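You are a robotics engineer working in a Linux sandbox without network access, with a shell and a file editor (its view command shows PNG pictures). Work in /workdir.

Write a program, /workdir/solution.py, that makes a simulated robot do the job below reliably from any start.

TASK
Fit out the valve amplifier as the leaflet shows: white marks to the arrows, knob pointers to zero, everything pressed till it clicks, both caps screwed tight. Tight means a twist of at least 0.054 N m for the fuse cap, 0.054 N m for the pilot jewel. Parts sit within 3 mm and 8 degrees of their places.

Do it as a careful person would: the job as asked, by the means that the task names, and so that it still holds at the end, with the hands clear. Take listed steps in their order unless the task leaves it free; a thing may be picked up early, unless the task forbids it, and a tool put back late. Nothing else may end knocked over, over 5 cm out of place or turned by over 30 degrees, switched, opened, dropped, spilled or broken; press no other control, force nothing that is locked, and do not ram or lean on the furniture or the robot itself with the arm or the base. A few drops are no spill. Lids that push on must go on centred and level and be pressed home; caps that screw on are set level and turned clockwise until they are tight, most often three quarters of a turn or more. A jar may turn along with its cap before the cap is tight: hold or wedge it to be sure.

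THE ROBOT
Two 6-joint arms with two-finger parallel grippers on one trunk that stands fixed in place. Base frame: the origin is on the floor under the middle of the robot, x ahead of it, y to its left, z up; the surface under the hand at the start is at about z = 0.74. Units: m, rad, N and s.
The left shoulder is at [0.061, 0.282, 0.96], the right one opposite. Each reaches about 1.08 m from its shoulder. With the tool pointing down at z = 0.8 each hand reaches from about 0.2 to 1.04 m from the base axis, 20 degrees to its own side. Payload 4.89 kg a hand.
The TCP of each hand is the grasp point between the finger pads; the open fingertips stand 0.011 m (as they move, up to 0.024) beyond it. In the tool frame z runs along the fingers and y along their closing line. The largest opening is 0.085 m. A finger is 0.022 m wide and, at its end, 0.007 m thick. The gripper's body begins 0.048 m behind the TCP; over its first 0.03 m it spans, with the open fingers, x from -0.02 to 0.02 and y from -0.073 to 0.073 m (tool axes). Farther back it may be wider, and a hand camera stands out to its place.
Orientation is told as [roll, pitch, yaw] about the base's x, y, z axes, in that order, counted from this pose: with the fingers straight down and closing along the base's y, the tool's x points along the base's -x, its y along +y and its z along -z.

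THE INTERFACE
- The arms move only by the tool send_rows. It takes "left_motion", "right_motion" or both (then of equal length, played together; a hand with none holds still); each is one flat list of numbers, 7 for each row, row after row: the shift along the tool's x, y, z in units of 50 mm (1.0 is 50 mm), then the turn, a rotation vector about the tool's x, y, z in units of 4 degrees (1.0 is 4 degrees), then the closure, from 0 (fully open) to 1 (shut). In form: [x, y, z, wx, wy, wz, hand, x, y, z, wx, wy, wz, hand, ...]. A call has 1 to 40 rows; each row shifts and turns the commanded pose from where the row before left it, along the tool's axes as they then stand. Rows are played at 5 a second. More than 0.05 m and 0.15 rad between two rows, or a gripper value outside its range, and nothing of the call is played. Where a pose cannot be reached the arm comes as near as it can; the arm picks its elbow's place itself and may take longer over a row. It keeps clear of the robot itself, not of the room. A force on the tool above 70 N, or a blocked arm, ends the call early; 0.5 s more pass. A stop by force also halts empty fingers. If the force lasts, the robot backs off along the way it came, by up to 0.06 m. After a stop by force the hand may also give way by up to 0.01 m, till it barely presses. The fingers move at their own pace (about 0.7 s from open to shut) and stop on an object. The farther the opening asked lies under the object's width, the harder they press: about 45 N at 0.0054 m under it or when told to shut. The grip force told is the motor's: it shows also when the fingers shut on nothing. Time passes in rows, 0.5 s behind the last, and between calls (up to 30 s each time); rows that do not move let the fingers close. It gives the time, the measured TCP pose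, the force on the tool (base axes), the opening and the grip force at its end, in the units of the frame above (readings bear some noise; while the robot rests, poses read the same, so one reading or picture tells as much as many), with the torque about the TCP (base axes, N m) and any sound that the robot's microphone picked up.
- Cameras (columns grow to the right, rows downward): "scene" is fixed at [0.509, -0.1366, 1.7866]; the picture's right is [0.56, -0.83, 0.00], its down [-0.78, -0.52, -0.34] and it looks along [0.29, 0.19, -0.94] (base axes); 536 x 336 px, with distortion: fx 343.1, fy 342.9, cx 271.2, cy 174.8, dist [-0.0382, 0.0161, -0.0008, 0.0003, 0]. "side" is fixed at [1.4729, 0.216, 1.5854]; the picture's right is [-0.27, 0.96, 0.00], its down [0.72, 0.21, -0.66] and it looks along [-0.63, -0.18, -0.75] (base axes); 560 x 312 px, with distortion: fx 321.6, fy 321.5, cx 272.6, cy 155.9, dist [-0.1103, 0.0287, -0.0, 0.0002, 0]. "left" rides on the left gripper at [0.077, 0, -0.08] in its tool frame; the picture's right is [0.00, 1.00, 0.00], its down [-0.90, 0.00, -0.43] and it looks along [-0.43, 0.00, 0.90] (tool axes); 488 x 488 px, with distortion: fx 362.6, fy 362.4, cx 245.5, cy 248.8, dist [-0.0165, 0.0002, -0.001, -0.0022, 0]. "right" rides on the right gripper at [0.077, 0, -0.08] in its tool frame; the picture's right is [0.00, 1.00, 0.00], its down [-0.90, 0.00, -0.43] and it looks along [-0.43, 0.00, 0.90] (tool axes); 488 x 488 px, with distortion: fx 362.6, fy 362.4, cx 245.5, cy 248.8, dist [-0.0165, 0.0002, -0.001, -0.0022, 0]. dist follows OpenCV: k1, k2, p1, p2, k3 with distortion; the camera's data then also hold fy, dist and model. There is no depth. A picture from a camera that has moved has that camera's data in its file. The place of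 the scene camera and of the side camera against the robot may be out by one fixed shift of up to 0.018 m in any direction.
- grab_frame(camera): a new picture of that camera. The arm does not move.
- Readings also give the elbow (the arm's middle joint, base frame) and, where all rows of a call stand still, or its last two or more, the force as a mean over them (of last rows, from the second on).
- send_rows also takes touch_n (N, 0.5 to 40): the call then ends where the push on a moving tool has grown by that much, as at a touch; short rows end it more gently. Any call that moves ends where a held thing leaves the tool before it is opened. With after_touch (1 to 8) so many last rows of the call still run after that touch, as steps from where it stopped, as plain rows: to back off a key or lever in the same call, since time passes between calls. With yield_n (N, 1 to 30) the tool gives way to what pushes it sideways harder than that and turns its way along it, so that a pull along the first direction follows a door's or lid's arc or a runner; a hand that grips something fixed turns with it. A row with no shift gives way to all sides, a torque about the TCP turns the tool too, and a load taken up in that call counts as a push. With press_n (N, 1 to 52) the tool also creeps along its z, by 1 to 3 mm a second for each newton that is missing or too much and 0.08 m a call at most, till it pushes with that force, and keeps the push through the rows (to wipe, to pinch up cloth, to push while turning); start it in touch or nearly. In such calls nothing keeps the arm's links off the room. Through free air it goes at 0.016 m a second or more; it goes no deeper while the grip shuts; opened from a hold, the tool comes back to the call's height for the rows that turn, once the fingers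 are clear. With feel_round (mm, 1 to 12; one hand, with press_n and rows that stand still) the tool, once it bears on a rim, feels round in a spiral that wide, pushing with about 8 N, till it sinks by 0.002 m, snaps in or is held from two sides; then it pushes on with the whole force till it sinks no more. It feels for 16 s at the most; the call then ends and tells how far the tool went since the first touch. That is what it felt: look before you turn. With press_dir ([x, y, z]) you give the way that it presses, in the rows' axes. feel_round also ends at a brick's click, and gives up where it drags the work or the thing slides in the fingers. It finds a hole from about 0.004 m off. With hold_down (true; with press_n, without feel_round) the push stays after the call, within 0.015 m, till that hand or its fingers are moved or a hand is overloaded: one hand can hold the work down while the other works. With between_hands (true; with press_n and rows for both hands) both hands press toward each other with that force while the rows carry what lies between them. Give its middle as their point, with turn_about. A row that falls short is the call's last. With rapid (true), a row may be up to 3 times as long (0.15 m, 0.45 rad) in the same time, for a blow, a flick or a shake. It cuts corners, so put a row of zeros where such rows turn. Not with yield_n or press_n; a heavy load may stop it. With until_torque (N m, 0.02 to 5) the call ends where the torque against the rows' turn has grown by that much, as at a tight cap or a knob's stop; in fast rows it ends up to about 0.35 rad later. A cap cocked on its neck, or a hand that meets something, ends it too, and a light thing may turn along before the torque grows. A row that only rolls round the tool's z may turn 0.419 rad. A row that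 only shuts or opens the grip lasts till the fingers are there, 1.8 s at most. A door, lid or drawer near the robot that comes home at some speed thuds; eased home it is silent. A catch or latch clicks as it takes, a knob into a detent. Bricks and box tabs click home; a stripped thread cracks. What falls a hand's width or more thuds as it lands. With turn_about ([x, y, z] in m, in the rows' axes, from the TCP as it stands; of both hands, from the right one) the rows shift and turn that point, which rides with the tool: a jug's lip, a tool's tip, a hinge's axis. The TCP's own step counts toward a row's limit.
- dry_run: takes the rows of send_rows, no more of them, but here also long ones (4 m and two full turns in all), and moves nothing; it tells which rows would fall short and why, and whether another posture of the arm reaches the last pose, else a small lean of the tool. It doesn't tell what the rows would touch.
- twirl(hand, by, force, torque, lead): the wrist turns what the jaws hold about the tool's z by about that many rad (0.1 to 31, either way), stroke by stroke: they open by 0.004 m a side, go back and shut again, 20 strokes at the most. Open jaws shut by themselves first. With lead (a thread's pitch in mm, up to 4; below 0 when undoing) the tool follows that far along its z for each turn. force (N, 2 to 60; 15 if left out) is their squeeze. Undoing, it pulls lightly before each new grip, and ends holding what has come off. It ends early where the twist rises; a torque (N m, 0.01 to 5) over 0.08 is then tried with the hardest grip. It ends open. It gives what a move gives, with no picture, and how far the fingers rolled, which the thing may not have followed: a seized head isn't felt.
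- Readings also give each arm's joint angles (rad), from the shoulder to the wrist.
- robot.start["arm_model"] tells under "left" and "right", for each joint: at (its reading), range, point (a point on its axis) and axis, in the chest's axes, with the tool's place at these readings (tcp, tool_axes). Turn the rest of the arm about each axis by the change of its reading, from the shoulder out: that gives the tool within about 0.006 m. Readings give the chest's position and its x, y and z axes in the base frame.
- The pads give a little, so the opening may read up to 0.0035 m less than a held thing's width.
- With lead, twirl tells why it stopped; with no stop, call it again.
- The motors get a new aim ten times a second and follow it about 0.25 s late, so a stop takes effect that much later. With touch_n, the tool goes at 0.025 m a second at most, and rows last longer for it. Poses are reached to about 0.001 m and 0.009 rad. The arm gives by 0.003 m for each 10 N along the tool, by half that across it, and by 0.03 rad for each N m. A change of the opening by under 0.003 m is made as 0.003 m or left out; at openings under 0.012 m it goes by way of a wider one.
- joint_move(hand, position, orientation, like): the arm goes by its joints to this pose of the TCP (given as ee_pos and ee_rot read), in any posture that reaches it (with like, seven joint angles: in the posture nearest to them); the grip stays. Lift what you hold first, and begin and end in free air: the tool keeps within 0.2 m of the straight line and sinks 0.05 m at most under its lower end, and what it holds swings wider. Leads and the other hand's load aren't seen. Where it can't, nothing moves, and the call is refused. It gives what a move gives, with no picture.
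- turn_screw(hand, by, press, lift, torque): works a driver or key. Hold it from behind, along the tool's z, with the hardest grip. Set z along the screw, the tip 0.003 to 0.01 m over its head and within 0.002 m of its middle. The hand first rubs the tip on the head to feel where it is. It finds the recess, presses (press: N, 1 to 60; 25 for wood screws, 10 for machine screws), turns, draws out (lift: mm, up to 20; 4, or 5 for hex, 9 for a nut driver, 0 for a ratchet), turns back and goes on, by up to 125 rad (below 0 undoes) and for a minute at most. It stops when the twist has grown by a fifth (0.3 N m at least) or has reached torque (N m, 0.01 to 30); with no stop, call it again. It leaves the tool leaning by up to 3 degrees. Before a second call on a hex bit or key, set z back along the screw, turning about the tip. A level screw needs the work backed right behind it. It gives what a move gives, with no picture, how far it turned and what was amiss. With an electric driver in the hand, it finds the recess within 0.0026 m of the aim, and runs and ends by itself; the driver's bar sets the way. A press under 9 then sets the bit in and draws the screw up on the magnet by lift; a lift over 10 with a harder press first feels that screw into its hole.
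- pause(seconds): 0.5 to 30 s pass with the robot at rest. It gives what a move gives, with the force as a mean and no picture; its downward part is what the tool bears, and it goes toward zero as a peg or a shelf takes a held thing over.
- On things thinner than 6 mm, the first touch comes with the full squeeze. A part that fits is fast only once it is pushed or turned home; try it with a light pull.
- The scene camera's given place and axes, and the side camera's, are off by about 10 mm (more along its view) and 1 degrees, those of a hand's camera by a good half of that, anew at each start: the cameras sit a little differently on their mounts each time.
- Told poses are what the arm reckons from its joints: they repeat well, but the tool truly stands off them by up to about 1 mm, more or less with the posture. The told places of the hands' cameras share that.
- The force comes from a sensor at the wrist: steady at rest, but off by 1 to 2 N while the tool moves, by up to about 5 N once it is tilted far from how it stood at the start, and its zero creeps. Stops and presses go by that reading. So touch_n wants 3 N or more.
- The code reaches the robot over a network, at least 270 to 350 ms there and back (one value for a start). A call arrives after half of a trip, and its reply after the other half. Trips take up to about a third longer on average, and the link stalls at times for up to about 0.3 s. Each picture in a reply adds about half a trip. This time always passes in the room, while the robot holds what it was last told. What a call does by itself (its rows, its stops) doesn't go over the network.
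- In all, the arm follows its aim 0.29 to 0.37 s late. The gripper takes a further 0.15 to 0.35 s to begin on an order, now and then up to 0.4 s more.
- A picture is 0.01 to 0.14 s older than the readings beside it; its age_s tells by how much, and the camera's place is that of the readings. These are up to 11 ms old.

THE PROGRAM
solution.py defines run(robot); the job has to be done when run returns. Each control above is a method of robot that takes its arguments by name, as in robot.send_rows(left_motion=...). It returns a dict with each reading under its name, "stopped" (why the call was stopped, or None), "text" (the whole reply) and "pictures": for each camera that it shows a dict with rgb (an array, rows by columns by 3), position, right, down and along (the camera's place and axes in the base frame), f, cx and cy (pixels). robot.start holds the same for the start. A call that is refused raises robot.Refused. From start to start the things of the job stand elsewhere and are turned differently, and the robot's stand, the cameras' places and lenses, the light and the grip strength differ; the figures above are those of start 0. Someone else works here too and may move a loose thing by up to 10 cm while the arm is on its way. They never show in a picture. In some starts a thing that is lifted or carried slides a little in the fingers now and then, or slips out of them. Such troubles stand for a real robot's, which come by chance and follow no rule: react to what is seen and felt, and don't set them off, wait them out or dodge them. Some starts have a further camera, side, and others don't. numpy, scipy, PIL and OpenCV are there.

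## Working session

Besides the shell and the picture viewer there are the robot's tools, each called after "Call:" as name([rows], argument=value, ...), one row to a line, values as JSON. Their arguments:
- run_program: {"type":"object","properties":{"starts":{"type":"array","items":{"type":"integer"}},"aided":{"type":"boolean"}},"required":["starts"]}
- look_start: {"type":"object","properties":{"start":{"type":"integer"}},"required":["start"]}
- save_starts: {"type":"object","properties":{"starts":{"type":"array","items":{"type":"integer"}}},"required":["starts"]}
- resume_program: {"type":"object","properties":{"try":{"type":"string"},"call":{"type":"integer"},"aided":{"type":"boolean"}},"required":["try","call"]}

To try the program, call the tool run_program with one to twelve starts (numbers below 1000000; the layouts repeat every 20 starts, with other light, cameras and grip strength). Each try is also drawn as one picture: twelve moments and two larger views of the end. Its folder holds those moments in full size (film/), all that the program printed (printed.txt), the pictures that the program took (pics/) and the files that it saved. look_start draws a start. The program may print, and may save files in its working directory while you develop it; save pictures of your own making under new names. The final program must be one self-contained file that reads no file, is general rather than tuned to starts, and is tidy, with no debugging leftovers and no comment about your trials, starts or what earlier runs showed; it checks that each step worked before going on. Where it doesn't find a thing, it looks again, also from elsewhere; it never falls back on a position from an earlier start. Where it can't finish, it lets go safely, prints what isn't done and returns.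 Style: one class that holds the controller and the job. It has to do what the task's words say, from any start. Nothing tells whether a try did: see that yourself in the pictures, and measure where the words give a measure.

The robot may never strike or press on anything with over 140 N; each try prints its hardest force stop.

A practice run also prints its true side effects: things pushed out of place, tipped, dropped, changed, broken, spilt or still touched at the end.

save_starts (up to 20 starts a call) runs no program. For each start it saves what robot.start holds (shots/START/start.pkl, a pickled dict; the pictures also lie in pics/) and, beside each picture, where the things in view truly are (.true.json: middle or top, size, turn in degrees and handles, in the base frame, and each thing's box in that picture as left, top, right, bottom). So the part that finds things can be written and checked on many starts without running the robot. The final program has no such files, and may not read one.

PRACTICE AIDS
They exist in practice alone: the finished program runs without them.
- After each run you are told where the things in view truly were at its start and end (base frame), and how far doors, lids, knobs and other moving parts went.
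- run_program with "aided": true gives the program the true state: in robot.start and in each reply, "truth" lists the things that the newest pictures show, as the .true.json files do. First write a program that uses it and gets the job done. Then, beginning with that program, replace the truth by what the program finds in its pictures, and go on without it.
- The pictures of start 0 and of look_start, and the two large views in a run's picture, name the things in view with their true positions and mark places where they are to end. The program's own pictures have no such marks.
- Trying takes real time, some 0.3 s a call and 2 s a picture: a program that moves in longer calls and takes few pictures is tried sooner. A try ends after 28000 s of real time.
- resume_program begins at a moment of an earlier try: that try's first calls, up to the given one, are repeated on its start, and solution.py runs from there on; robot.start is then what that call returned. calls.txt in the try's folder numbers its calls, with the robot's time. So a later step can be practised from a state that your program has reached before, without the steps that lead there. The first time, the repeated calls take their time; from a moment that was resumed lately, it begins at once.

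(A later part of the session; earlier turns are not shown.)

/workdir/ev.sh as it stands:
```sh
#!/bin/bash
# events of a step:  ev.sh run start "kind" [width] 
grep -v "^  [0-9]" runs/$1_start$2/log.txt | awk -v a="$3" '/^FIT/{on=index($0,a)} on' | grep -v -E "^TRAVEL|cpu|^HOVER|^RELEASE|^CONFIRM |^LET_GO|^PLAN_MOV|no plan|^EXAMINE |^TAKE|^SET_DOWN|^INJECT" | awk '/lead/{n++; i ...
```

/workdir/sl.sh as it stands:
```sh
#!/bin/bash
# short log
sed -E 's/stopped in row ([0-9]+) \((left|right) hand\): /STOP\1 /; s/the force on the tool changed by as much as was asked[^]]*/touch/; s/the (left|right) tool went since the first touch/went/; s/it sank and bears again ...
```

Call:
run_program(starts=[0,4,5,8,10,11,12,20], aided=true)

```text
start 0: the program ran to its end; ended at 2655 s after 1150 calls; force stops 0; side effects: none; picture: runs/024_start0/film.png
truly, at the start (base frame, m): mains fuse middle [0.758, 0.335, 0.765], turned -90.0 degrees; rectifier valve middle [0.925, 0.405, 0.802], turned -75.0 degrees; power valve middle [0.925, 0.265, 0.802], turned -75.0 degrees; power valve middle [0.925, 0.335, 0.802], turned -89.0 degrees; can capacitor middle [0.84, 0.265, 0.787], turned -101.0 degrees; can capacitor middle [0.84, 0.405, 0.787], turned -112.0 degrees; input transformer middle [0.84, 0.335, 0.78], turned -96.0 degrees; preamp valve middle [0.925, -0.225, 0.791], turned -95.0 degrees; preamp valve middle [0.925, -0.295, 0.791], turned -113.0 degrees; preamp valve middle [0.925, -0.365, 0.791], turned -113.0 degrees; valve shield middle [0.84, -0.225, 0.791], turned -90.0 degrees; valve shield middle [0.84, -0.295, 0.791], turned -90.0 degrees; valve shield middle [0.84, -0.365, 0.791], turned -90.0 degrees; pilot bulb middle [0.758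, 0.265, 0.763], turned -90.0 degrees; fuse cap middle [0.69, 0.37, 0.762], turned -90.0 degrees; pilot jewel middle [0.69, 0.3, 0.764], turned -90.0 degrees
truly, at the end (base frame, m): mains fuse middle [0.738, 0.315, 0.752], turned 12.0 degrees; rectifier valve middle [0.917, 0.075, 0.848], turned -90.0 degrees; power valve middle [0.917, -0.05, 0.848], turned -90.0 degrees; power valve middle [0.917, 0.012, 0.848], turned -91.0 degrees; can capacitor middle [0.838, 0.11, 0.833], turned -89.0 degrees; can capacitor middle [0.837, 0.17, 0.834], turned -90.0 degrees; input transformer middle [0.837, -0.13, 0.827], turned -89.0 degrees; preamp valve middle [0.837, 0.05, 0.837], turned -90.0 degrees; preamp valve middle [0.837, -0.01, 0.837], turned -89.0 degrees; preamp valve middle [0.836, -0.07, 0.837], turned -90.0 degrees; valve shield middle [0.837, 0.05, 0.84], turned -91.0 degrees; valve shield middle [0.837, -0.01, 0.84], turned -90.0 degrees; valve shield middle [0.837, -0.07, 0.84], turned -90.0 degrees; fuse cap middle [0.69, 0.37, 0.762], turned -90.0 degrees; pilot jewel middle [0.69, 0.3, 0.764], turned -90.0 degrees; red pointer knob middle [0.76, -0.365, 0.759], turned -65.0 degrees
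Setback: the input transformer slipped out of the fingers.
Setback: the preamp valve slipped out of the fingers.
Setback: the fuse slipped out of the fingers.
Setback: the fingers met something on their way to the fuse.
Setback: the fingers did not close on the fuse.
Setback: no grip on the fuse would do.
Setback: the fingers met something on their way to the fuse.
Setback: no grip on the fuse would do.
Setback: the fingers met something on their way to the fuse.
^^^^^^^^^^^^^^
  File "solution.py", line 775, in move
    stopped = self.slide(position, axes, **options)
  File "solution.py", line 765, in slide
    stopped = self.play(rows[done:done + 40], **options)
  File "solution.py", line 1545, in _play2
    return _play(self,rows,**o)
  File "solution.py", line 750, in play
    self.note(self.robot.send_rows(**{f"{self.hand}_motion": motion}, **options))
              ~~~~~~~~~~~~~~~~~~~~^^^^^^^^^^^^^^^^^^^^^^^^^^^^^^^^^^^^^^^^^^^^^^
  File "solution.py", line 1482, in call
    assert s.n<1150,'call cap'
           ^^^^^^^^
AssertionError: call cap

start 4: the program ran to its end; ended at 2629 s after 1150 calls; force stops 0; side effects: none; picture: runs/024_start4/film.png
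truly, at the start (base frame, m): mains fuse middle [0.758, 0.335, 0.765], turned -90.0 degrees; rectifier valve middle [0.925, 0.405, 0.802], turned -75.0 degrees; power valve middle [0.925, 0.265, 0.802], turned -75.0 degrees; power valve middle [0.925, 0.335, 0.802], turned -89.0 degrees; can capacitor middle [0.84, 0.265, 0.787], turned -101.0 degrees; can capacitor middle [0.84, 0.405, 0.787], turned -112.0 degrees; input transformer middle [0.84, 0.335, 0.78], turned -96.0 degrees; preamp valve middle [0.925, -0.225, 0.791], turned -95.0 degrees; preamp valve middle [0.925, -0.295, 0.791], turned -113.0 degrees; preamp valve middle [0.925, -0.365, 0.791], turned -113.0 degrees; valve shield middle [0.84, -0.225, 0.791], turned -90.0 degrees; valve shield middle [0.84, -0.295, 0.791], turned -90.0 degrees; valve shield middle [0.84, -0.365, 0.791], turned -90.0 degrees; pilot bulb middle [0.758, 0.265, 0.763], turned -90.0 degrees; fuse cap middle [0.69, 0.37, 0.762], turned -90.0 degrees; pilot jewel middle [0.69, 0.3, 0.764], turned -90.0 degrees
truly, at the end (base frame, m): rectifier valve middle [0.918, 0.075, 0.849], turned -90.0 degrees; power valve middle [0.917, -0.05, 0.848], turned -89.0 degrees; power valve middle [0.917, 0.012, 0.848], turned -90.0 degrees; can capacitor middle [0.837, 0.11, 0.833], turned -90.0 degrees; can capacitor middle [0.838, 0.17, 0.834], turned -90.0 degrees; input transformer middle [0.837, -0.13, 0.827], turned -95.0 degrees; preamp valve middle [0.837, 0.05, 0.837], turned -88.0 degrees; preamp valve middle [0.837, -0.01, 0.837], turned -90.0 degrees; preamp valve middle [0.837, -0.07, 0.837], turned -90.0 degrees; valve shield middle [0.837, 0.05, 0.84], turned -92.0 degrees; valve shield middle [0.84, -0.295, 0.791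], turned -90.0 degrees; valve shield middle [0.84, -0.365, 0.791], turned -90.0 degrees; pilot bulb middle [0.758, 0.265, 0.763], turned -90.0 degrees; fuse cap middle [0.69, 0.37, 0.762], turned -90.0 degrees; pilot jewel middle [0.69, 0.3, 0.764], turned -90.0 degrees; red pointer knob middle [0.76, -0.365, 0.759], turned -65.0 degrees
Setback: the input transformer slipped out of the fingers.
Setback: the can slipped out of the fingers.
Setback: the preamp valve slipped out of the fingers.
^^^^^^^^^^^^^^
  File "solution.py", line 775, in move
    stopped = self.slide(position, axes, **options)
  File "solution.py", line 765, in slide
    stopped = self.play(rows[done:done + 40], **options)
  File "solution.py", line 1545, in _play2
    return _play(self,rows,**o)
  File "solution.py", line 750, in play
    self.note(self.robot.send_rows(**{f"{self.hand}_motion": motion}, **options))
              ~~~~~~~~~~~~~~~~~~~~^^^^^^^^^^^^^^^^^^^^^^^^^^^^^^^^^^^^^^^^^^^^^^
  File "solution.py", line 1482, in call
    assert s.n<1150,'call cap'
           ^^^^^^^^
AssertionError: call cap

start 5: the program ran to its end; ended at 2505 s after 1150 calls; force stops 0; side effects: none; picture: runs/024_start5/film.png
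truly, at the start (base frame, m): mains fuse middle [0.758, 0.335, 0.765], turned -90.0 degrees; rectifier valve middle [0.925, 0.405, 0.802], turned -75.0 degrees; power valve middle [0.925, 0.265, 0.802], turned -75.0 degrees; power valve middle [0.925, 0.335, 0.802], turned -89.0 degrees; can capacitor middle [0.84, 0.265, 0.787], turned -101.0 degrees; can capacitor middle [0.84, 0.405, 0.787], turned -112.0 degrees; input transformer middle [0.84, 0.335, 0.78], turned -96.0 degrees; preamp valve middle [0.925, -0.225, 0.791], turned -95.0 degrees; preamp valve middle [0.925, -0.295, 0.791], turned -113.0 degrees; preamp valve middle [0.925, -0.365, 0.791], turned -113.0 degrees; valve shield middle [0.84, -0.225, 0.791], turned -90.0 degrees; valve shield middle [0.84, -0.295, 0.791], turned -90.0 degrees; valve shield middle [0.84, -0.365, 0.791], turned -90.0 degrees; pilot bulb middle [0.758, 0.265, 0.763], turned -90.0 degrees; fuse cap middle [0.69, 0.37, 0.762], turned -90.0 degrees; pilot jewel middle [0.69, 0.3, 0.764], turned -90.0 degrees
truly, at the end (base frame, m): rectifier valve middle [0.916, 0.075, 0.849], turned -89.0 degrees; power valve middle [0.917, -0.05, 0.848], turned -89.0 degrees; power valve middle [0.918, 0.012, 0.848], turned -90.0 degrees; can capacitor middle [0.837, 0.11, 0.833], turned -90.0 degrees; can capacitor middle [0.837, 0.17, 0.833], turned -87.0 degrees; input transformer middle [0.837, -0.13, 0.827], turned -88.0 degrees; preamp valve middle [0.837, 0.05, 0.837], turned -89.0 degrees; preamp valve middle [0.837, -0.01, 0.837], turned -90.0 degrees; preamp valve middle [0.837, -0.07, 0.837], turned -89.0 degrees; valve shield middle [0.837, 0.05, 0.84], turned -90.0 degrees; valve shield middle [0.837, -0.01, 0.84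], turned -24.0 degrees; valve shield middle [0.837, -0.07, 0.84], turned -91.0 degrees; fuse cap middle [0.769, 0.17, 0.821], turned -90.0 degrees; pilot jewel middle [0.769, 0.12, 0.817], turned -90.0 degrees; red pointer knob middle [0.769, 0.06, 0.81], turned -90.0 degrees; cream pointer knob middle [0.769, 0.0, 0.81], turned -90.0 degrees
Setback: the rectifier slipped out of the fingers.
Setback: the can slipped out of the fingers.
Setback: the preamp valve slipped out of the fingers.
Setback: the fingers met something on their way to the shield.
Setback: the fuse cap slipped out of the fingers.
Setback: the fuse cap is no longer where it was.
Setback: the mark of the cream knob points the wrong way.
Setback: the black knob slipped out of the fingers.
^^^^^^^^^^^^^^
  File "solution.py", line 775, in move
    stopped = self.slide(position, axes, **options)
  File "solution.py", line 765, in slide
    stopped = self.play(rows[done:done + 40], **options)
  File "solution.py", line 1545, in _play2
    return _play(self,rows,**o)
  File "solution.py", line 750, in play
    self.note(self.robot.send_rows(**{f"{self.hand}_motion": motion}, **options))
              ~~~~~~~~~~~~~~~~~~~~^^^^^^^^^^^^^^^^^^^^^^^^^^^^^^^^^^^^^^^^^^^^^^
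  File "solution.py", line 1482, in call
    assert s.n<1150,'call cap'
           ^^^^^^^^
AssertionError: call cap

start 8: the program ran to its end; ended at 1944 s after 907 calls; force stops 0; side effects: none; picture: runs/024_start8/film.png
truly, at the start (base frame, m): mains fuse middle [0.758, 0.335, 0.765], turned -90.0 degrees; rectifier valve middle [0.925, 0.405, 0.802], turned -75.0 degrees; power valve middle [0.925, 0.265, 0.802], turned -75.0 degrees; power valve middle [0.925, 0.335, 0.802], turned -89.0 degrees; can capacitor middle [0.84, 0.265, 0.787], turned -101.0 degrees; can capacitor middle [0.84, 0.405, 0.787], turned -112.0 degrees; input transformer middle [0.84, 0.335, 0.78], turned -96.0 degrees; preamp valve middle [0.925, -0.225, 0.791], turned -95.0 degrees; preamp valve middle [0.925, -0.295, 0.791], turned -113.0 degrees; preamp valve middle [0.925, -0.365, 0.791], turned -113.0 degrees; valve shield middle [0.84, -0.225, 0.791], turned -90.0 degrees; valve shield middle [0.84, -0.295, 0.791], turned -90.0 degrees; valve shield middle [0.84, -0.365, 0.791], turned -90.0 degrees; pilot bulb middle [0.758, 0.265, 0.763], turned -90.0 degrees; fuse cap middle [0.69, 0.37, 0.762], turned -90.0 degrees; pilot jewel middle [0.69, 0.3, 0.764], turned -90.0 degrees
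truly, at the end (base frame, m): rectifier valve middle [0.917, 0.075, 0.849], turned -90.0 degrees; power valve middle [0.918, -0.05, 0.849], turned -90.0 degrees; power valve middle [0.917, 0.012, 0.848], turned -92.0 degrees; can capacitor middle [0.837, 0.11, 0.833], turned -92.0 degrees; can capacitor middle [0.837, 0.17, 0.833], turned -90.0 degrees; input transformer middle [0.837, -0.13, 0.827], turned -91.0 degrees; preamp valve middle [0.837, 0.05, 0.837], turned -89.0 degrees; preamp valve middle [0.837, -0.01, 0.837], turned -88.0 degrees; preamp valve middle [0.837, -0.07, 0.837], turned -88.0 degrees; valve shield middle [0.837, 0.05, 0.84], turned -91.0 degrees; valve shield middle [0.837, -0.01, 0.84], turned -89.0 degrees; valve shield middle [0.837, -0.07, 0.84], turned -90.0 degrees; fuse cap middle [0.769, 0.17, 0.821], turned -90.0 degrees; pilot jewel middle [0.769, 0.12, 0.817], turned -91.0 degrees; red pointer knob middle [0.769, 0.06, 0.81], turned -91.0 degrees; cream pointer knob middle [0.769, 0.0, 0.81], turned -91.0 degrees
Setback: the can slipped out of the fingers.
Setback: the fuse slipped out of the fingers.
Setback: the jewel slipped out of the fingers.
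Setback: the red knob slipped out of the fingers.
The amplifier is fitted out.

start 10: the program ran to its end; ended at 2038 s after 948 calls; force stops 0; side effects: none; picture: runs/024_start10/film.png
truly, at the start (base frame, m): rectifier valve middle [0.925, 0.405, 0.802], turned -75.0 degrees; power valve middle [0.925, 0.265, 0.802], turned -75.0 degrees; power valve middle [0.925, 0.335, 0.802], turned -89.0 degrees; can capacitor middle [0.84, 0.265, 0.787], turned -101.0 degrees; can capacitor middle [0.84, 0.405, 0.787], turned -112.0 degrees; input transformer middle [0.84, 0.335, 0.78], turned -96.0 degrees; preamp valve middle [0.925, -0.225, 0.791], turned -95.0 degrees; preamp valve middle [0.925, -0.295, 0.791], turned -113.0 degrees; preamp valve middle [0.925, -0.365, 0.791], turned -113.0 degrees; valve shield middle [0.84, -0.225, 0.791], turned -90.0 degrees; valve shield middle [0.84, -0.295, 0.791], turned -90.0 degrees; valve shield middle [0.84, -0.365, 0.791], turned -90.0 degrees; pilot bulb middle [0.758, 0.265, 0.763], turned -90.0 degrees; fuse cap middle [0.69, 0.37, 0.762], turned -90.0 degrees; pilot jewel middle [0.69, 0.3, 0.764], turned -90.0 degrees; red pointer knob middle [0.76, -0.365, 0.759], turned -65.0 degrees
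truly, at the end (base frame, m): rectifier valve middle [0.917, 0.075, 0.848], turned -90.0 degrees; power valve middle [0.917, -0.05, 0.848], turned -90.0 degrees; power valve middle [0.916, 0.012, 0.848], turned -90.0 degrees; can capacitor middle [0.836, 0.11, 0.833], turned -90.0 degrees; can capacitor middle [0.836, 0.17, 0.834], turned -89.0 degrees; input transformer middle [0.837, -0.13, 0.827], turned -89.0 degrees; preamp valve middle [0.837, 0.05, 0.837], turned -89.0 degrees; preamp valve middle [0.837, -0.01, 0.837], turned -89.0 degrees; preamp valve middle [0.837, -0.07, 0.837], turned -89.0 degrees; valve shield middle [0.837, 0.05, 0.84], turned 1.0 degrees; valve shield middle [0.837, -0.01, 0.84], turned -90.0 degrees; valve shield middle [0.837, -0.07, 0.84], turned -90.0 degrees; fuse cap middle [0.769, 0.17, 0.821], turned -89.0 degrees; pilot jewel middle [0.769, 0.12, 0.817], turned -90.0 degrees; red pointer knob middle [0.769, 0.06, 0.81], turned -90.0 degrees; cream pointer knob middle [0.769, 0.0, 0.81], turned -90.0 degrees
Setback: the input transformer slipped out of the fingers.
Setback: the preamp valve slipped out of the fingers.
Setback: the shield slipped out of the fingers.
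Setback: the fuse cap slipped out of the fingers.
The amplifier is fitted out.

start 11: the program ran to its end; ended at 2495 s after 1150 calls; force stops 0; side effects: none; picture: runs/024_start11/film.png
truly, at the start (base frame, m): mains fuse middle [0.758, 0.335, 0.765], turned -90.0 degrees; rectifier valve middle [0.925, 0.405, 0.802], turned -75.0 degrees; power valve middle [0.925, 0.265, 0.802], turned -75.0 degrees; power valve middle [0.925, 0.335, 0.802], turned -89.0 degrees; can capacitor middle [0.84, 0.265, 0.787], turned -101.0 degrees; can capacitor middle [0.84, 0.405, 0.787], turned -112.0 degrees; input transformer middle [0.84, 0.335, 0.78], turned -96.0 degrees; preamp valve middle [0.925, -0.225, 0.791], turned -95.0 degrees; preamp valve middle [0.925, -0.295, 0.791], turned -113.0 degrees; preamp valve middle [0.925, -0.365, 0.791], turned -113.0 degrees; valve shield middle [0.84, -0.225, 0.791], turned -90.0 degrees; valve shield middle [0.84, -0.295, 0.791], turned -90.0 degrees; valve shield middle [0.84, -0.365, 0.791], turned -90.0 degrees; pilot bulb middle [0.758, 0.265, 0.763], turned -90.0 degrees; fuse cap middle [0.69, 0.37, 0.762], turned -90.0 degrees; pilot jewel middle [0.69, 0.3, 0.764], turned -90.0 degrees
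truly, at the end (base frame, m): rectifier valve middle [0.917, 0.075, 0.848], turned -90.0 degrees; power valve middle [0.917, -0.05, 0.848], turned -90.0 degrees; power valve middle [0.917, 0.012, 0.848], turned -90.0 degrees; can capacitor middle [0.837, 0.11, 0.833], turned -91.0 degrees; can capacitor middle [0.836, 0.17, 0.833], turned -90.0 degrees; input transformer middle [0.837, -0.13, 0.827], turned -90.0 degrees; preamp valve middle [0.838, 0.05, 0.837], turned -87.0 degrees; preamp valve middle [0.837, -0.01, 0.837], turned -88.0 degrees; preamp valve middle [0.837, -0.07, 0.837], turned -89.0 degrees; valve shield middle [0.837, 0.05, 0.84], turned -91.0 degrees; valve shield middle [0.837, -0.01, 0.84], turned -90.0 degrees; valve shield middle [0.837, -0.07, 0.84], turned -90.0 degrees; pilot bulb middle [0.769, 0.12, 0.812], turned -90.0 degrees; fuse cap middle [0.769, 0.17, 0.821], turned -90.0 degrees; pilot jewel middle [0.769, 0.12, 0.817], turned -90.0 degrees; red pointer knob middle [0.769, 0.06, 0.81], turned -91.0 degrees
Setback: the power valve slipped out of the fingers.
Setback: the power valve slipped out of the fingers.
Setback: the fingers met something on their way to the power valve.
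Setback: the fingers did not close on the power valve.
Setback: the preamp valve slipped out of the fingers.
Setback: the cream knob slipped out of the fingers.
^^^^^^^^^^^^^^
  File "solution.py", line 775, in move
    stopped = self.slide(position, axes, **options)
  File "solution.py", line 765, in slide
    stopped = self.play(rows[done:done + 40], **options)
  File "solution.py", line 1545, in _play2
    return _play(self,rows,**o)
  File "solution.py", line 750, in play
    self.note(self.robot.send_rows(**{f"{self.hand}_motion": motion}, **options))
              ~~~~~~~~~~~~~~~~~~~~^^^^^^^^^^^^^^^^^^^^^^^^^^^^^^^^^^^^^^^^^^^^^^
  File "solution.py", line 1482, in call
    assert s.n<1150,'call cap'
           ^^^^^^^^
AssertionError: call cap

start 12: the program ran to its end; ended at 1922 s after 927 calls; force stops 0; side effects: none; picture: runs/024_start12/film.png
truly, at the start (base frame, m): mains fuse middle [0.758, 0.335, 0.765], turned -90.0 degrees; rectifier valve middle [0.925, 0.405, 0.802], turned -75.0 degrees; power valve middle [0.925, 0.265, 0.802], turned -75.0 degrees; power valve middle [0.925, 0.335, 0.802], turned -89.0 degrees; can capacitor middle [0.84, 0.265, 0.787], turned -101.0 degrees; can capacitor middle [0.84, 0.405, 0.787], turned -112.0 degrees; input transformer middle [0.84, 0.335, 0.78], turned -96.0 degrees; preamp valve middle [0.925, -0.225, 0.791], turned -95.0 degrees; preamp valve middle [0.925, -0.295, 0.791], turned -113.0 degrees; preamp valve middle [0.925, -0.365, 0.791], turned -113.0 degrees; valve shield middle [0.84, -0.225, 0.791], turned -90.0 degrees; valve shield middle [0.84, -0.295, 0.791], turned -90.0 degrees; valve shield middle [0.84, -0.365, 0.791], turned -90.0 degrees; pilot bulb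 middle [0.758, 0.265, 0.763], turned -90.0 degrees; fuse cap middle [0.69, 0.37, 0.762], turned -90.0 degrees; pilot jewel middle [0.69, 0.3, 0.764], turned -90.0 degrees
truly, at the end (base frame, m): rectifier valve middle [0.917, 0.075, 0.848], turned -90.0 degrees; power valve middle [0.917, -0.05, 0.848], turned -90.0 degrees; power valve middle [0.917, 0.012, 0.848], turned -90.0 degrees; can capacitor middle [0.838, 0.11, 0.834], turned -91.0 degrees; can capacitor middle [0.837, 0.17, 0.834], turned -88.0 degrees; input transformer middle [0.837, -0.13, 0.827], turned -88.0 degrees; preamp valve middle [0.838, 0.05, 0.837], turned -88.0 degrees; preamp valve middle [0.837, -0.01, 0.837], turned -92.0 degrees; preamp valve middle [0.837, -0.07, 0.837], turned -89.0 degrees; valve shield middle [0.837, 0.05, 0.84], turned -90.0 degrees; valve shield middle [0.837, -0.01, 0.84], turned -90.0 degrees; valve shield middle [0.837, -0.07, 0.84], turned -91.0 degrees; fuse cap middle [0.769, 0.17, 0.821], turned -88.0 degrees; pilot jewel middle [0.769, 0.12, 0.817], turned -105.0 degrees; red pointer knob middle [0.769, 0.06, 0.81], turned -90.0 degrees; cream pointer knob middle [0.769, 0.0, 0.81], turned -91.0 degrees
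Setback: the can slipped out of the fingers.
Setback: the shield slipped out of the fingers.
Setback: the fuse slipped out of the fingers.
Setback: the fingers met something on their way to the fuse.
Setback: the fuse cap slipped out of the fingers.
The amplifier is fitted out.

start 20: the program ran to its end; ended at 2026 s after 1010 calls; force stops 0; side effects: none; picture: runs/024_start20/film.png
truly, at the start (base frame, m): mains fuse middle [0.758, 0.335, 0.765], turned -90.0 degrees; rectifier valve middle [0.925, 0.405, 0.802], turned -75.0 degrees; power valve middle [0.925, 0.265, 0.802], turned -75.0 degrees; power valve middle [0.925, 0.335, 0.802], turned -89.0 degrees; can capacitor middle [0.84, 0.265, 0.787], turned -101.0 degrees; can capacitor middle [0.84, 0.405, 0.787], turned -112.0 degrees; input transformer middle [0.84, 0.335, 0.78], turned -96.0 degrees; preamp valve middle [0.925, -0.225, 0.791], turned -95.0 degrees; preamp valve middle [0.925, -0.295, 0.791], turned -113.0 degrees; preamp valve middle [0.925, -0.365, 0.791], turned -113.0 degrees; valve shield middle [0.84, -0.225, 0.791], turned -90.0 degrees; valve shield middle [0.84, -0.295, 0.791], turned -90.0 degrees; valve shield middle [0.84, -0.365, 0.791], turned -90.0 degrees; pilot bulb middle [0.758, 0.265, 0.763], turned -90.0 degrees; fuse cap middle [0.69, 0.37, 0.762], turned -90.0 degrees; pilot jewel middle [0.69, 0.3, 0.764], turned -90.0 degrees
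truly, at the end (base frame, m): rectifier valve middle [0.917, 0.075, 0.848], turned -91.0 degrees; power valve middle [0.917, 0.012, 0.848], turned -89.0 degrees; power valve middle [0.917, -0.05, 0.848], turned -90.0 degrees; can capacitor middle [0.837, 0.11, 0.833], turned -90.0 degrees; can capacitor middle [0.837, 0.17, 0.833], turned -90.0 degrees; input transformer middle [0.837, -0.13, 0.827], turned -88.0 degrees; preamp valve middle [0.837, 0.05, 0.837], turned -89.0 degrees; preamp valve middle [0.837, -0.01, 0.837], turned -88.0 degrees; preamp valve middle [0.837, -0.07, 0.837], turned -88.0 degrees; valve shield middle [0.837, 0.05, 0.84], turned -90.0 degrees; valve shield middle [0.837, -0.01, 0.84], turned -90.0 degrees; valve shield middle [0.837, -0.07, 0.84], turned -90.0 degrees; fuse cap middle [0.769, 0.17, 0.821], turned -104.0 degrees; pilot jewel middle [0.769, 0.12, 0.817], turned -90.0 degrees; red pointer knob middle [0.769, 0.06, 0.81], turned -90.0 degrees; cream pointer knob middle [0.769, 0.0, 0.81], turned -90.0 degrees
Setback: the power valve slipped out of the fingers.
Setback: the rectifier slipped out of the fingers.
Setback: the input transformer slipped out of the fingers.
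Setback: the mark of the input transformer points the wrong way.
Setback: the shield slipped out of the fingers.
The amplifier is fitted out.
```

```bash
cd /workdir; for s in 0 4 5 8 10 11 12 20; do echo -n "$s: "; awk '/^  [0-9]+ /{n=$1} /^FIT/{if(k)printf "%s:%d ",k,n-p; k=substr($2,1,5); p=n} END{printf "%s:%d\n",k,n-p}' runs/024_start$s/log.txt | tr ' ' '\n' | awk -F: '$2>32{printf "%s ",$0}'; echo; done; ./ev.sh 024 0 "FIT fuse" 150 | grep -v -E "^FOLLOW|chassis|missing|^SEARCH|^FIT| lead" | head -70
```

```text
0: input:52 pream:50 fuse:49 fuse:53 fuse:162 fuse:43 fuse:167 fuse:121 
4: input:124 can:612 pream:45 
5: recti:85 can:46 pream:137 shiel:75 jewel:45 fuse:46 fuse:67 cream:37 black:58 
8: can:50 fuse:131 jewel:67 fuse:41 red:48 
10: input:47 pream:138 shiel:56 shiel:51 jewel:47 fuse:73 
11: power:252 power:58 power:77 power:141 pream:53 jewel:46 fuse:44 
12: can:33 can:47 shiel:48 fuse:50 fuse:73 jewel:51 fuse:73 
20: power:60 power:90 recti:47 input:34 input:107 shiel:48 jewel:46 fuse:51 
CHK <fuse [759.2 334.3 748.5] ax[0 0 100] m- s0.31> T[-1.2 0.7 0.8] m-180.0 tilt 0
CHK <fuse [758.9 334.8 748.6] ax[0 0 100] m- s0.34> T[-0.9 0.2 0.6] m-180.0 tilt 0
!!: the fuse slipped out of the fingers.
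EXD <fuse [739.1 307.7 753.5] ax[-32.5 94.5 -4.4] m- s0.28> T[-1 -0.6 -0.8] m-71.0 tilt 90
 plan [727.6 345 773.1] [-46.8 -13.3 -69.6] w6 <fuse [759.3 334.6 748.4] ax[0 0 100] m- s0.27> [21 38.7 -28.5]
CHK <fuse [739.1 307.7 753.5] ax[-32.5 94.5 -4.4] m- s0.27> T[-1 -0.6 -0.8] m-71.0 tilt 90
!!: the fingers met something on their way to the fuse.
EXD <fuse [739.5 307.5 751.4] ax[-32.9 94.4 3.1] m- s0.30> T[-1.3 -0.4 0.1] m-71.0 tilt 90
 plan [726 343.9 774 ] [-41.7 -16.1 -71.6] w6 <fuse [759.3 334.6 748.4] ax[0 0 100] m- s0.25> [-17.1 40.1 23 ]
CHK <fuse [739.5 307.5 751.4] ax[-32.9 94.4 3.1] m- s0.25> 
CHK <fuse [739.5 307.5 751.4] ax[-32.9 94.4 3.1] m- s0.25> 
!!: the fingers did not close on the fuse.
EXD <fuse [740.4 299.5 752.1] ax[-15.6 98.8 0.9] m- s0.26> T[0.1 -0 -0.2] m-78.0 tilt 90
DRAG <fuse [740.4 299.5 752.1] ax[-15.6 98.8 0.9] m- s0.24>
EXD <fuse [735.2 330.3 751.3] ax[19.3 -97.8 7.5] m- s0.17> T[-0.3 0.2 -0.5] m-78.0 tilt 90
DRAG <fuse [735.2 330.3 751.3] ax[19.3 -97.8 7.5] m- s0.17>
EXD <fuse [735.2 330.6 750.6] ax[19.4 -97.3 12.9] m- s0.17> T[-0.3 -0.3 -0.6] m-78.0 tilt 90
DRAG <fuse [735.2 330.6 750.6] ax[19.4 -97.3 12.9] m- s0.17>
EXD <fuse [740.9 299.5 751.3] ax[-17.2 98.5 2.6] m- s0.27> T[-0.2 -0 0.3] m-78.0 tilt 90
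DRAG <fuse [740.9 299.5 751.3] ax[-17.2 98.5 2.6] m- s0.27>
EXD <fuse [740.9 299.6 753.4] ax[-17 98.4 -4.8] m- s0.17> T[-0.2 -0.1 -0.6] m-78.0 tilt 90
DRAG <fuse [740.9 299.6 753.4] ax[-17 98.4 -4.8] m- s0.17>
EXD <fuse [741.2 299.4 752.8] ax[-18.3 98.3 -0.1] m- s0.18> T[-0.3 0.1 -0.8] m-78.0 tilt 90
DRAG <fuse [741.2 299.4 752.8] ax[-18.3 98.3 -0.1] m- s0.18>
EXD <fuse [741.2 299.4 753.2] ax[-18.6 98.2 -3.6] m- s0.17> T[-0.2 0.1 -0.6] m-78.0 tilt 90
!!: no grip on the fuse would do.
DRAG <fuse [741.2 299.4 753.2] ax[-18.6 98.2 -3.6] m- s0.17>
EXD <fuse [740.5 299.2 751.6] ax[-15.1 98.7 5.2] m- s0.21> T[-0.1 0.3 -0.4] m-78.0 tilt 90
 plan [725.9 330.1 775.5] [14.7 -21.8 -80.2] w6 <fuse [691.7 182.7 751.3] ax[-57.4 -81.9 -0 ] m- s0.21> [-6.7 4.7 55 ]
CHK <fuse [740.5 299.2 751.6] ax[-15.1 98.7 5.2] m- s0.21> 
!!: the fingers met something on their way to the fuse.
EXD <fuse [740.5 299.5 751.4] ax[-15.8 98.7 3.1] m- s0.22> T[-0 -0 0.1] m-78.0 tilt 90
DRAG <fuse [740.5 299.5 751.4] ax[-15.8 98.7 3.1] m- s0.21>
EXD <fuse [740.8 299.4 751.5] ax[-16.5 98.6 1.5] m- s0.21> T[-0.2 0 0.2] m-78.0 tilt 90
DRAG <fuse [740.8 299.4 751.5] ax[-16.5 98.6 1.5] m- s0.21>
EXD <fuse [741.1 299.7 753.3] ax[-18.5 98.3 -2.3] m- s0.18> T[-0.2 -0.1 -1 ] m-78.0 tilt 90
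DRAG <fuse [741.1 299.7 753.3] ax[-18.5 98.3 -2.3] m- s0.18>
EXD <fuse [740.5 299.5 751.1] ax[-15.6 98.7 3.3] m- s0.19> T[-0.1 -0.1 0.4] m-78.0 tilt 90
DRAG <fuse [740.5 299.5 751.1] ax[-15.6 98.7 3.3] m- s0.19>
EXD <fuse [740.3 300 751.7] ax[-15.8 98.7 2.4] m- s0.23> T[0.2 -0.5 -0 ] m-78.0 tilt 90
DRAG <fuse [740.3 300 751.7] ax[-15.8 98.7 2.4] m- s0.23>
EXD <fuse [741.1 300.2 750.9] ax[-18 98.3 4.4] m- s0.18> T[-0.3 -0.6 0.4] m-78.0 tilt 90
DRAG <fuse [741.1 300.2 750.9] ax[-18 98.3 4.4] m- s0.18>
EXD <fuse [741.4 300.1 751.2] ax[-20 97.9 4.7] m- s0.26> T[-0.2 -0.5 0 ] m-78.0 tilt 90
!!: no grip on the fuse would do.
DRAG <fuse [741.4 300.1 751.2] ax[-20 97.9 4.7] m- s0.26>
EXD <fuse [741.2 299.8 752.7] ax[-19 98.2 -0 ] m- s0.17> T[-0.3 -0.2 -0.7] m-78.0 tilt 90
DRAG <fuse [741.2 299.8 752.7] ax[-19 98.2 -0 ] m- s0.17>
EXD <fuse [735 331.2 750.6] ax[19.1 -97.4 12.3] m- s0.17> T[-0.1 -0.8 -0.6] m-78.0 tilt 90
DRAG <fuse [735 331.2 750.6] ax[19.1 -97.4 12.3] m- s0.17>
EXD <fuse [741.1 300.1 751.7] ax[-18.5 98.2 2.6] m- s0.27> T[-0.1 -0.5 -0.1] m-78.0 tilt 90
DRAG <fuse [741.1 300.1 751.7] ax[-18.5 98.2 2.6] m- s0.27>
EXD <fuse [735.3 331.3 752.1] ax[17 -98.4 6 ] m- s0.17> T[0 -0.8 -1.1] m-78.0 tilt 90
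DRAG <fuse [735.3 331.3 752.1] ax[17 -98.4 6 ] m- s0.17>
EXD <fuse [740.4 299.7 751.5] ax[-15.9 98.6 3.8] m- s0.18> T[0.1 -0.3 -0.1] m-78.0 tilt 90
 plan [724 328.4 772.9] [3.8 -29.9 97.8] w6 <fuse [691.7 182.7 751.3] ax[-57.4 -81.9 -0 ] m- s0.18> [2.3 -1.6 -125 ]
CHK <fuse [740.4 299.7 751.5] ax[-15.9 98.6 3.8] m- s0.18> T[0.1 -0.3 -0.1] m-78.0 tilt 90
!!: the fingers met something on their way to the fuse.
Traceback (most recent call last):
 File "solution.py", line 1526, in run
 try: _F.work()
 ~~~~~~~^^
 File "solution.py", line 1456, in work
 self.persist(step)
 ~~~~~~~~~~~~^^^^^^
 File "solution.py", line 1552, in _persist2
 return _persist(F,step)
 File "solution.py", line 1439, in persist
 return self.fit(*step)
 ~~~~~~~~^^^^^^^
```

```bash
cd /workdir && ./ev.sh 024 4 "FIT can" 150 | grep -v -E "^FOLLOW|chassis|^FIT| lead" | head -60; echo; ./ev.sh 024 11 "FIT power" 150 | grep -v -E "^FOLLOW|chassis|^FIT| lead" | head -60
```

```text
 plan [790 313 783.4] [-45.5 4.6 90.1] w34 <can [924.6 265.2 763.9] ax[0 0 100] m- s0.35> [-31.2 -32.1 -44.1]
CHK <can [788 286.1 766.2] ax[2.9 100 -0.6] m-1.3 s0.35> 
CHK <can [788 286.1 766.2] ax[2.9 100 -0.6] m-1.3 s0.35> 
!!: the can slipped out of the fingers.
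SEARCH [817.6 349.8 778.9]
EXD <can [859.2 252 770.3] ax[96.2 0.6 27.1] m-91.6 s0.45> T[-0.1 -0.1 0.6] m-116.0 tilt 76
 missing ['fuse'] last <can [859.2 252 770.3] ax[96.2 0.6 27.1] m-91.6 s0.42>
SEARCH [827.7 119.8 778.9]
EXD <fuse [1061.5 71.1 762.1] ax[-18.1 54.6 81.8] m- s0.08> T[-140.7 -4.7 74 ] m-180.0 tilt 1
EXD <fuse [850.4 252.9 763.5] ax[-9.2 37.6 92.2] m- s0.09> T[-90.9 76.2 -13 ] m-180.0 tilt 0
 missing ['fuse'] last <can [859.2 252 770.3] ax[96.2 0.6 27.1] m-91.6 s0.42>
SEARCH [827.8 -80.2 778.9]
EXD <fuse [1045.6 -35 782.7] ax[45 -24.9 -85.7] m- s0.00> T[-136.7 -11.1 78.8] m-179.0 tilt 0
 missing ['fuse'] last <can [859.2 252 770.3] ax[96.2 0.6 27.1] m-91.6 s0.42>
SEARCH [817.8 -310.2 778.9]
EXD <fuse [603.2 -252.3 737.4] ax[15.2 4 98.8] m- s0.08> T[234.4 26.7 38.1] m-180.0 tilt 0
 missing ['fuse'] last <can [859.2 252 770.3] ax[96.2 0.6 27.1] m-91.6 s0.42>
SEARCH [907.6 409.8 778.9]
 missing ['fuse'] last <can [859.2 252 770.3] ax[96.2 0.6 27.1] m-91.6 s0.42>
SEARCH [907.7 149.8 778.9]
 missing ['fuse'] last <can [859.2 252 770.3] ax[96.2 0.6 27.1] m-91.6 s0.42>
SEARCH [727.6 409.8 778.9]
EXD <fuse [535.6 282.6 746.6] ax[-2.7 -99.5 9.7] m- s0.04> T[154.9 103 13.9] m-180.0 tilt 0
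EXD <fuse [531.7 253.2 754.9] ax[-99.3 -0.2 11.5] m- s0.04> T[174 116.8 5.3] m-180.0 tilt 0
EXD <fuse [757.4 335 749.7] ax[-0 -0 100] m- s0.18> T[0.6 0 -0.5] m-180.0 tilt 0
 missing ['fuse'] last <can [859.2 252 770.3] ax[96.2 0.6 27.1] m-91.6 s0.42>
SEARCH [727.7 149.8 778.9]
EXD <fuse [886.6 178.7 848.4] ax[-9.2 -95.1 29.5] m- s0.08> T[32.8 -88.7 -4 ] m-180.0 tilt 1
EXD <fuse [944.5 132.1 859.2] ax[-6.4 97.9 19.3] m- s0.08> T[-25.5 -72.5 -13.2] m-180.0 tilt 1
EXD <fuse [885.8 130.9 847 ] ax[-4.1 97.1 23.5] m- s0.07> T[32.8 -71.2 -1.7] m-180.0 tilt 1
 missing ['fuse'] last <can [859.2 252 770.3] ax[96.2 0.6 27.1] m-91.6 s0.42>
SEARCH [817.6 619.8 778.9]
 missing ['fuse'] last <can [859.2 252 770.3] ax[96.2 0.6 27.1] m-91.6 s0.42>
SEARCH [907.8 -110.2 778.9]
EXD <fuse [1049.9 -60.6 774.4] ax[-52.2 12.6 -84.4] m- s0.00> T[-125.7 8.6 86.9] m-179.0 tilt 0
 missing ['fuse'] last <can [859.2 252 770.3] ax[96.2 0.6 27.1] m-91.6 s0.42>
SEARCH [727.8 -110.2 778.9]
 missing ['fuse'] last <can [859.2 252 770.3] ax[96.2 0.6 27.1] m-91.6 s0.42>
SEARCH [907.8 -370.2 778.9]
 missing ['fuse'] last <can [859.2 252 770.3] ax[96.2 0.6 27.1] m-91.6 s0.42>
SEARCH [727.8 -370.2 778.9]
 missing ['fuse'] last <can [859.2 252 770.3] ax[96.2 0.6 27.1] m-91.6 s0.42>
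SEARCH [817.9 -580.2 778.9]
 missing ['fuse'] last <can [859.2 252 770.3] ax[96.2 0.6 27.1] m-91.6 s0.42>
 plan [874.4 253.6 792.9] [-4.9 -9.8 -0.6] w34 <can [698 193.5 764.7] ax[-57.4 -81.9 -0 ] m- s0.42> [4.9 -3.4 -125 ]
CHK <can [859.2 252 770.3] ax[96.2 0.6 27.1] m-91.6 s0.42> 
CHK <can [859.2 252 770.3] ax[96.2 0.6 27.1] m-91.6 s0.42> 
INSPECT <can [696.8 193.9 785.1] ax[-57.2 -82 0.3] m145.1 s0.15> tool [18.4 -1 20.1] T[1.2 -1.3 -0.1] m12.0 tilt 92
EXD <can [699.3 191.9 765.6] ax[-56.8 -82.3 0.2] m145.4 s0.38> T[0.6 -0.1 0.4] m55.0 tilt 90
SEARCH [827.7 119.8 778.9]
EXD <fuse [741.4 172.8 796.6] ax[-22.2 96.7 12.8] m- s0.14> T[-50.9 -15 -32.6] m55.0 tilt 90
EXD <fuse [741.7 159.1 795 ] ax[-2.1 99.9 3.8] m- s0.13> T[-54.4 -1.9 -29.7] m55.0 tilt 90
EXD <fuse [731.2 152.8 751.4] ax[4.7 93.3 35.7] m- s0.07> T[-44.9 5.5 9 ] m55.0 tilt 90
 missing ['fuse'] last <can [699.3 191.9 765.6] ax[-56.8 -82.3 0.2] m145.4 s0.38>
SEARCH [817.6 349.8 778.9]
EXD <fuse [757.7 334.8 748 ] ax[0 0 100] m- s0.19> T[0.3 0.2 1.3] m-180.0 tilt 0
EXD <fuse [1099.7 308.1 770.7] ax[-60.9 -74.9 26.1] m- s0.10> T[-254.1 114.7 12.2] m162.0 tilt 0
EXD <fuse [1106.2 286.1 761.2] ax[-71.7 37.9 58.5] m- s0.08> T[-258.9 118.9 16.6] m162.0 tilt 0
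 missing ['can'] last <fuse [757.7 334.8 748 ] ax[0 0 100] m- s0.15>
SEARCH [827.8 -80.2 778.9]

CHK < [924.3 264.9 764.7] ax[0 0 100] m-164.2 s0.37> T[0.7 0.1 -0.4] m-165.0 tilt 0
CHK < [923.7 264.9 764.8] ax[0 0 100] m-163.9 s0.32> T[1.3 0.1 -0.5] m-165.0 tilt 0
!!: the slipped out of the fingers.
SEARCH [818.4 350.9 779.8]
EXD < [1037.1 308.7 758.9] ax[51.4 85.8 -0.8] m- s0.35> T[1.5 -0.1 -0.6] m59.0 tilt 90
 missing [''] last <power valve [1037.1 308.7 758.9] ax[51.4 85.8 -0.8] m- s0.34>
SEARCH [828.1 120.9 779.8]
 missing [''] last <power valve [1037.1 308.7 758.9] ax[51.4 85.8 -0.8] m- s0.34>
SEARCH [827.8 -79.1 779.8]
 missing [''] last <power valve [1037.1 308.7 758.9] ax[51.4 85.8 -0.8] m- s0.34>
SEARCH [817.5 -309.1 779.8]
 missing [''] last <power valve [1037.1 308.7 758.9] ax[51.4 85.8 -0.8] m- s0.34>
SEARCH [908.1 150.8 779.8]
EXD < [886.8 278.6 770.1] ax[-3.1 99.4 -10.6] m-175.4 s0.20> T[1.4 -0.1 0.9] m92.0 tilt 90
 missing [''] last <power valve [1037.1 308.7 758.9] ax[51.4 85.8 -0.8] m- s0.34>
SEARCH [908.5 410.8 779.8]
EXD < [887 278.9 766.9] ax[-3.9 99.9 0.7] m-177.9 s0.34> T[1.5 -0.6 -0.2] m92.0 tilt 90
 missing [] last < [887 278.9 766.9] ax[-3.9 99.9 0.7] m-177.9 s0.35>
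 plan [886 303.6 786.7] [2.6 0.1 -87.8] w37 < [706.6 206 766.6] ax[-57.4 -81.9 -0 ] m- s0.35> [-1.8 1.3 55 ]
CHK < [887 278.9 766.9] ax[-3.9 99.9 0.7] m-177.9 s0.35> 
CHK < [887 278.9 766.9] ax[-3.9 99.9 0.7] m-177.9 s0.35> 
INSPECT < [705.6 206.7 787.4] ax[-57.8 -81.6 0.4] m-35.4 s0.34> tool [-25.2 1.1 20.6] T[0.2 0.1 0.4] m-126.0 tilt 90
EXD < [706.8 206.2 766.9] ax[-57.1 -82.1 0.6] m- s0.35> T[0.7 -0.2 -0.2] m-125.0 tilt 90
 plan [668.3 152.9 776.7] [39.2 -33.3 58.5] w37 < [924.2 265 764.5] ax[0 0 100] m- s0.35> [-37.8 7.8 78.4]
CHK < [706.8 206.2 766.9] ax[-57.1 -82.1 0.6] m- s0.35> 
CHK < [706.8 206.2 766.9] ax[-57.1 -82.1 0.6] m- s0.35> 
INSPECT < [923.1 266.5 784.9] ax[0.4 -0.1 100 ] m- s0.37> tool [-33.8 0.5 57.8] T[0.8 -0.4 -0.7] m-32.0 tilt 1
EXD < [923.9 264.9 764.6] ax[0 0 100] m-29.8 s0.43> T[1.1 0.1 -0.4] m-32.0 tilt 0
 plan [924.2 256.1 837.5] [4.5 0.2 92.3] w37 < [924.2 265 764.5] ax[0 0 100] m- s0.43> [-3.8 -2.5 -57.1]
CHK < [923.6 265 764.5] ax[0 0 100] m-29.8 s0.34> T[1.4 0 -0.3] m-32.0 tilt 0
CHK < [924 264.9 764.4] ax[0 0 100] m-29.8 s0.35> T[1 0.1 -0.1] m-32.0 tilt 0
INSPECT < [923.2 264.7 784.8] ax[0.3 0.2 100 ] m-179.1 s0.33> tool [-2.2 -0.7 74.2] T[0.6 0.3 0.4] m179.0 tilt 0
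EXD < [923.5 265.6 764.7] ax[0 0 100] m179.9 s0.43> T[0.5 -0.6 -0.4] m179.0 tilt 0
CHK < [923.5 266.2 764.7] ax[0 0 100] m-179.2 s0.42> T[0.5 -1.2 -0.4] m179.0 tilt 0
CHK < [923.9 265.6 764.7] ax[0 0 100] m179.7 s0.39> T[0.1 -0.6 -0.5] m179.0 tilt 0
INSPECT < [915.6 -49.4 830.6] ax[0.5 -0.4 100 ] m179.1 s0.34> tool [35.6 0.7 67.4] T[0.2 -0.4 -0.3] m179.0 tilt 1
CONFIRMED < [916.3 -49.9 810.6] ax[0.4 -0.2 100 ] m-179.0 s0.49> [-0.1 0.2 -0.1] T[0.5 -0.1 -0.4] m-180.0 tilt 0
 plan [1062.4 367.3 775.4] [-8.1 -26 -119.3] w37 < [706.7 156 766.6] ax[-57.4 -81.9 -0 ] m- s0.34> [-5.4 3.8 55 ]
CHK < [1037.1 308.7 758.9] ax[51.4 85.8 -0.8] m- s0.34> 
CHK < [1037.1 308.7 758.9] ax[51.4 85.8 -0.8] m- s0.34> 
!!: the slipped out of the fingers.
SEARCH [818.4 350.9 779.8]
EXD < [889.9 222 775.9] ax[-99.8 1.5 6 ] m- s0.20> T[0.7 0.4 0.8] m-180.0 tilt 90
 missing [] last < [889.9 222 775.9] ax[-99.8 1.5 6 ] m- s0.24>
 plan [801 234 787.3] [-57.6 -22.4 13.6] w37 < [706.6 206 766.6] ax[-57.4 -81.9 -0 ] m- s0.24> [17.3 -12.1 55 ]
CHK < [889.9 222 775.9] ax[-99.8 1.5 6 ] m- s0.24> 
!!: the fingers met something on their way to the .
SEARCH [828.1 120.9 779.8]
EXD < [893.8 223 778.1] ax[-100 -0.3 1.8] m- s0.24> T[1 0.2 0.2] m-180.0 tilt 90
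 missing [] last < [893.8 223 778.1] ax[-100 -0.3 1.8] m- s0.19>
DRAG < [893.8 223 778.1] ax[-100 -0.3 1.8] m- s0.19>
EXD < [892.9 222.6 777.2] ax[-99.9 0.9 3.5] m- s0.24> T[0.9 0.1 0.5] m-180.0 tilt 90
 plan [898.4 231.3 796.8] [-21.4 -30.3 6.7] w7 < [706.6 206 766.6] ax[-57.4 -81.9 -0 ] m- s0.24> [25.9 -18.1 55 ]
CHK < [892.9 222.6 777.2] ax[-99.9 0.9 3.5] m- s0.24> T[0.9 0.1 0.5] m-180.0 tilt 90
CHK < [892.9 222.6 777.2] ax[-99.9 0.9 3.5] m- s0.24> 
!!: the fingers did not close on the .
SEARCH [828.1 120.9 779.8]
 missing [''] last <fuse [757.5 334.9 748.6] ax[0 0 100] m- s0.25>
SEARCH [818.4 350.9 779.8]
EXD < [885 222.4 777.3] ax[-100 -0.3 -0.2] m- s0.20> T[0.8 0.7 1.7] m-180.0 tilt 90
```

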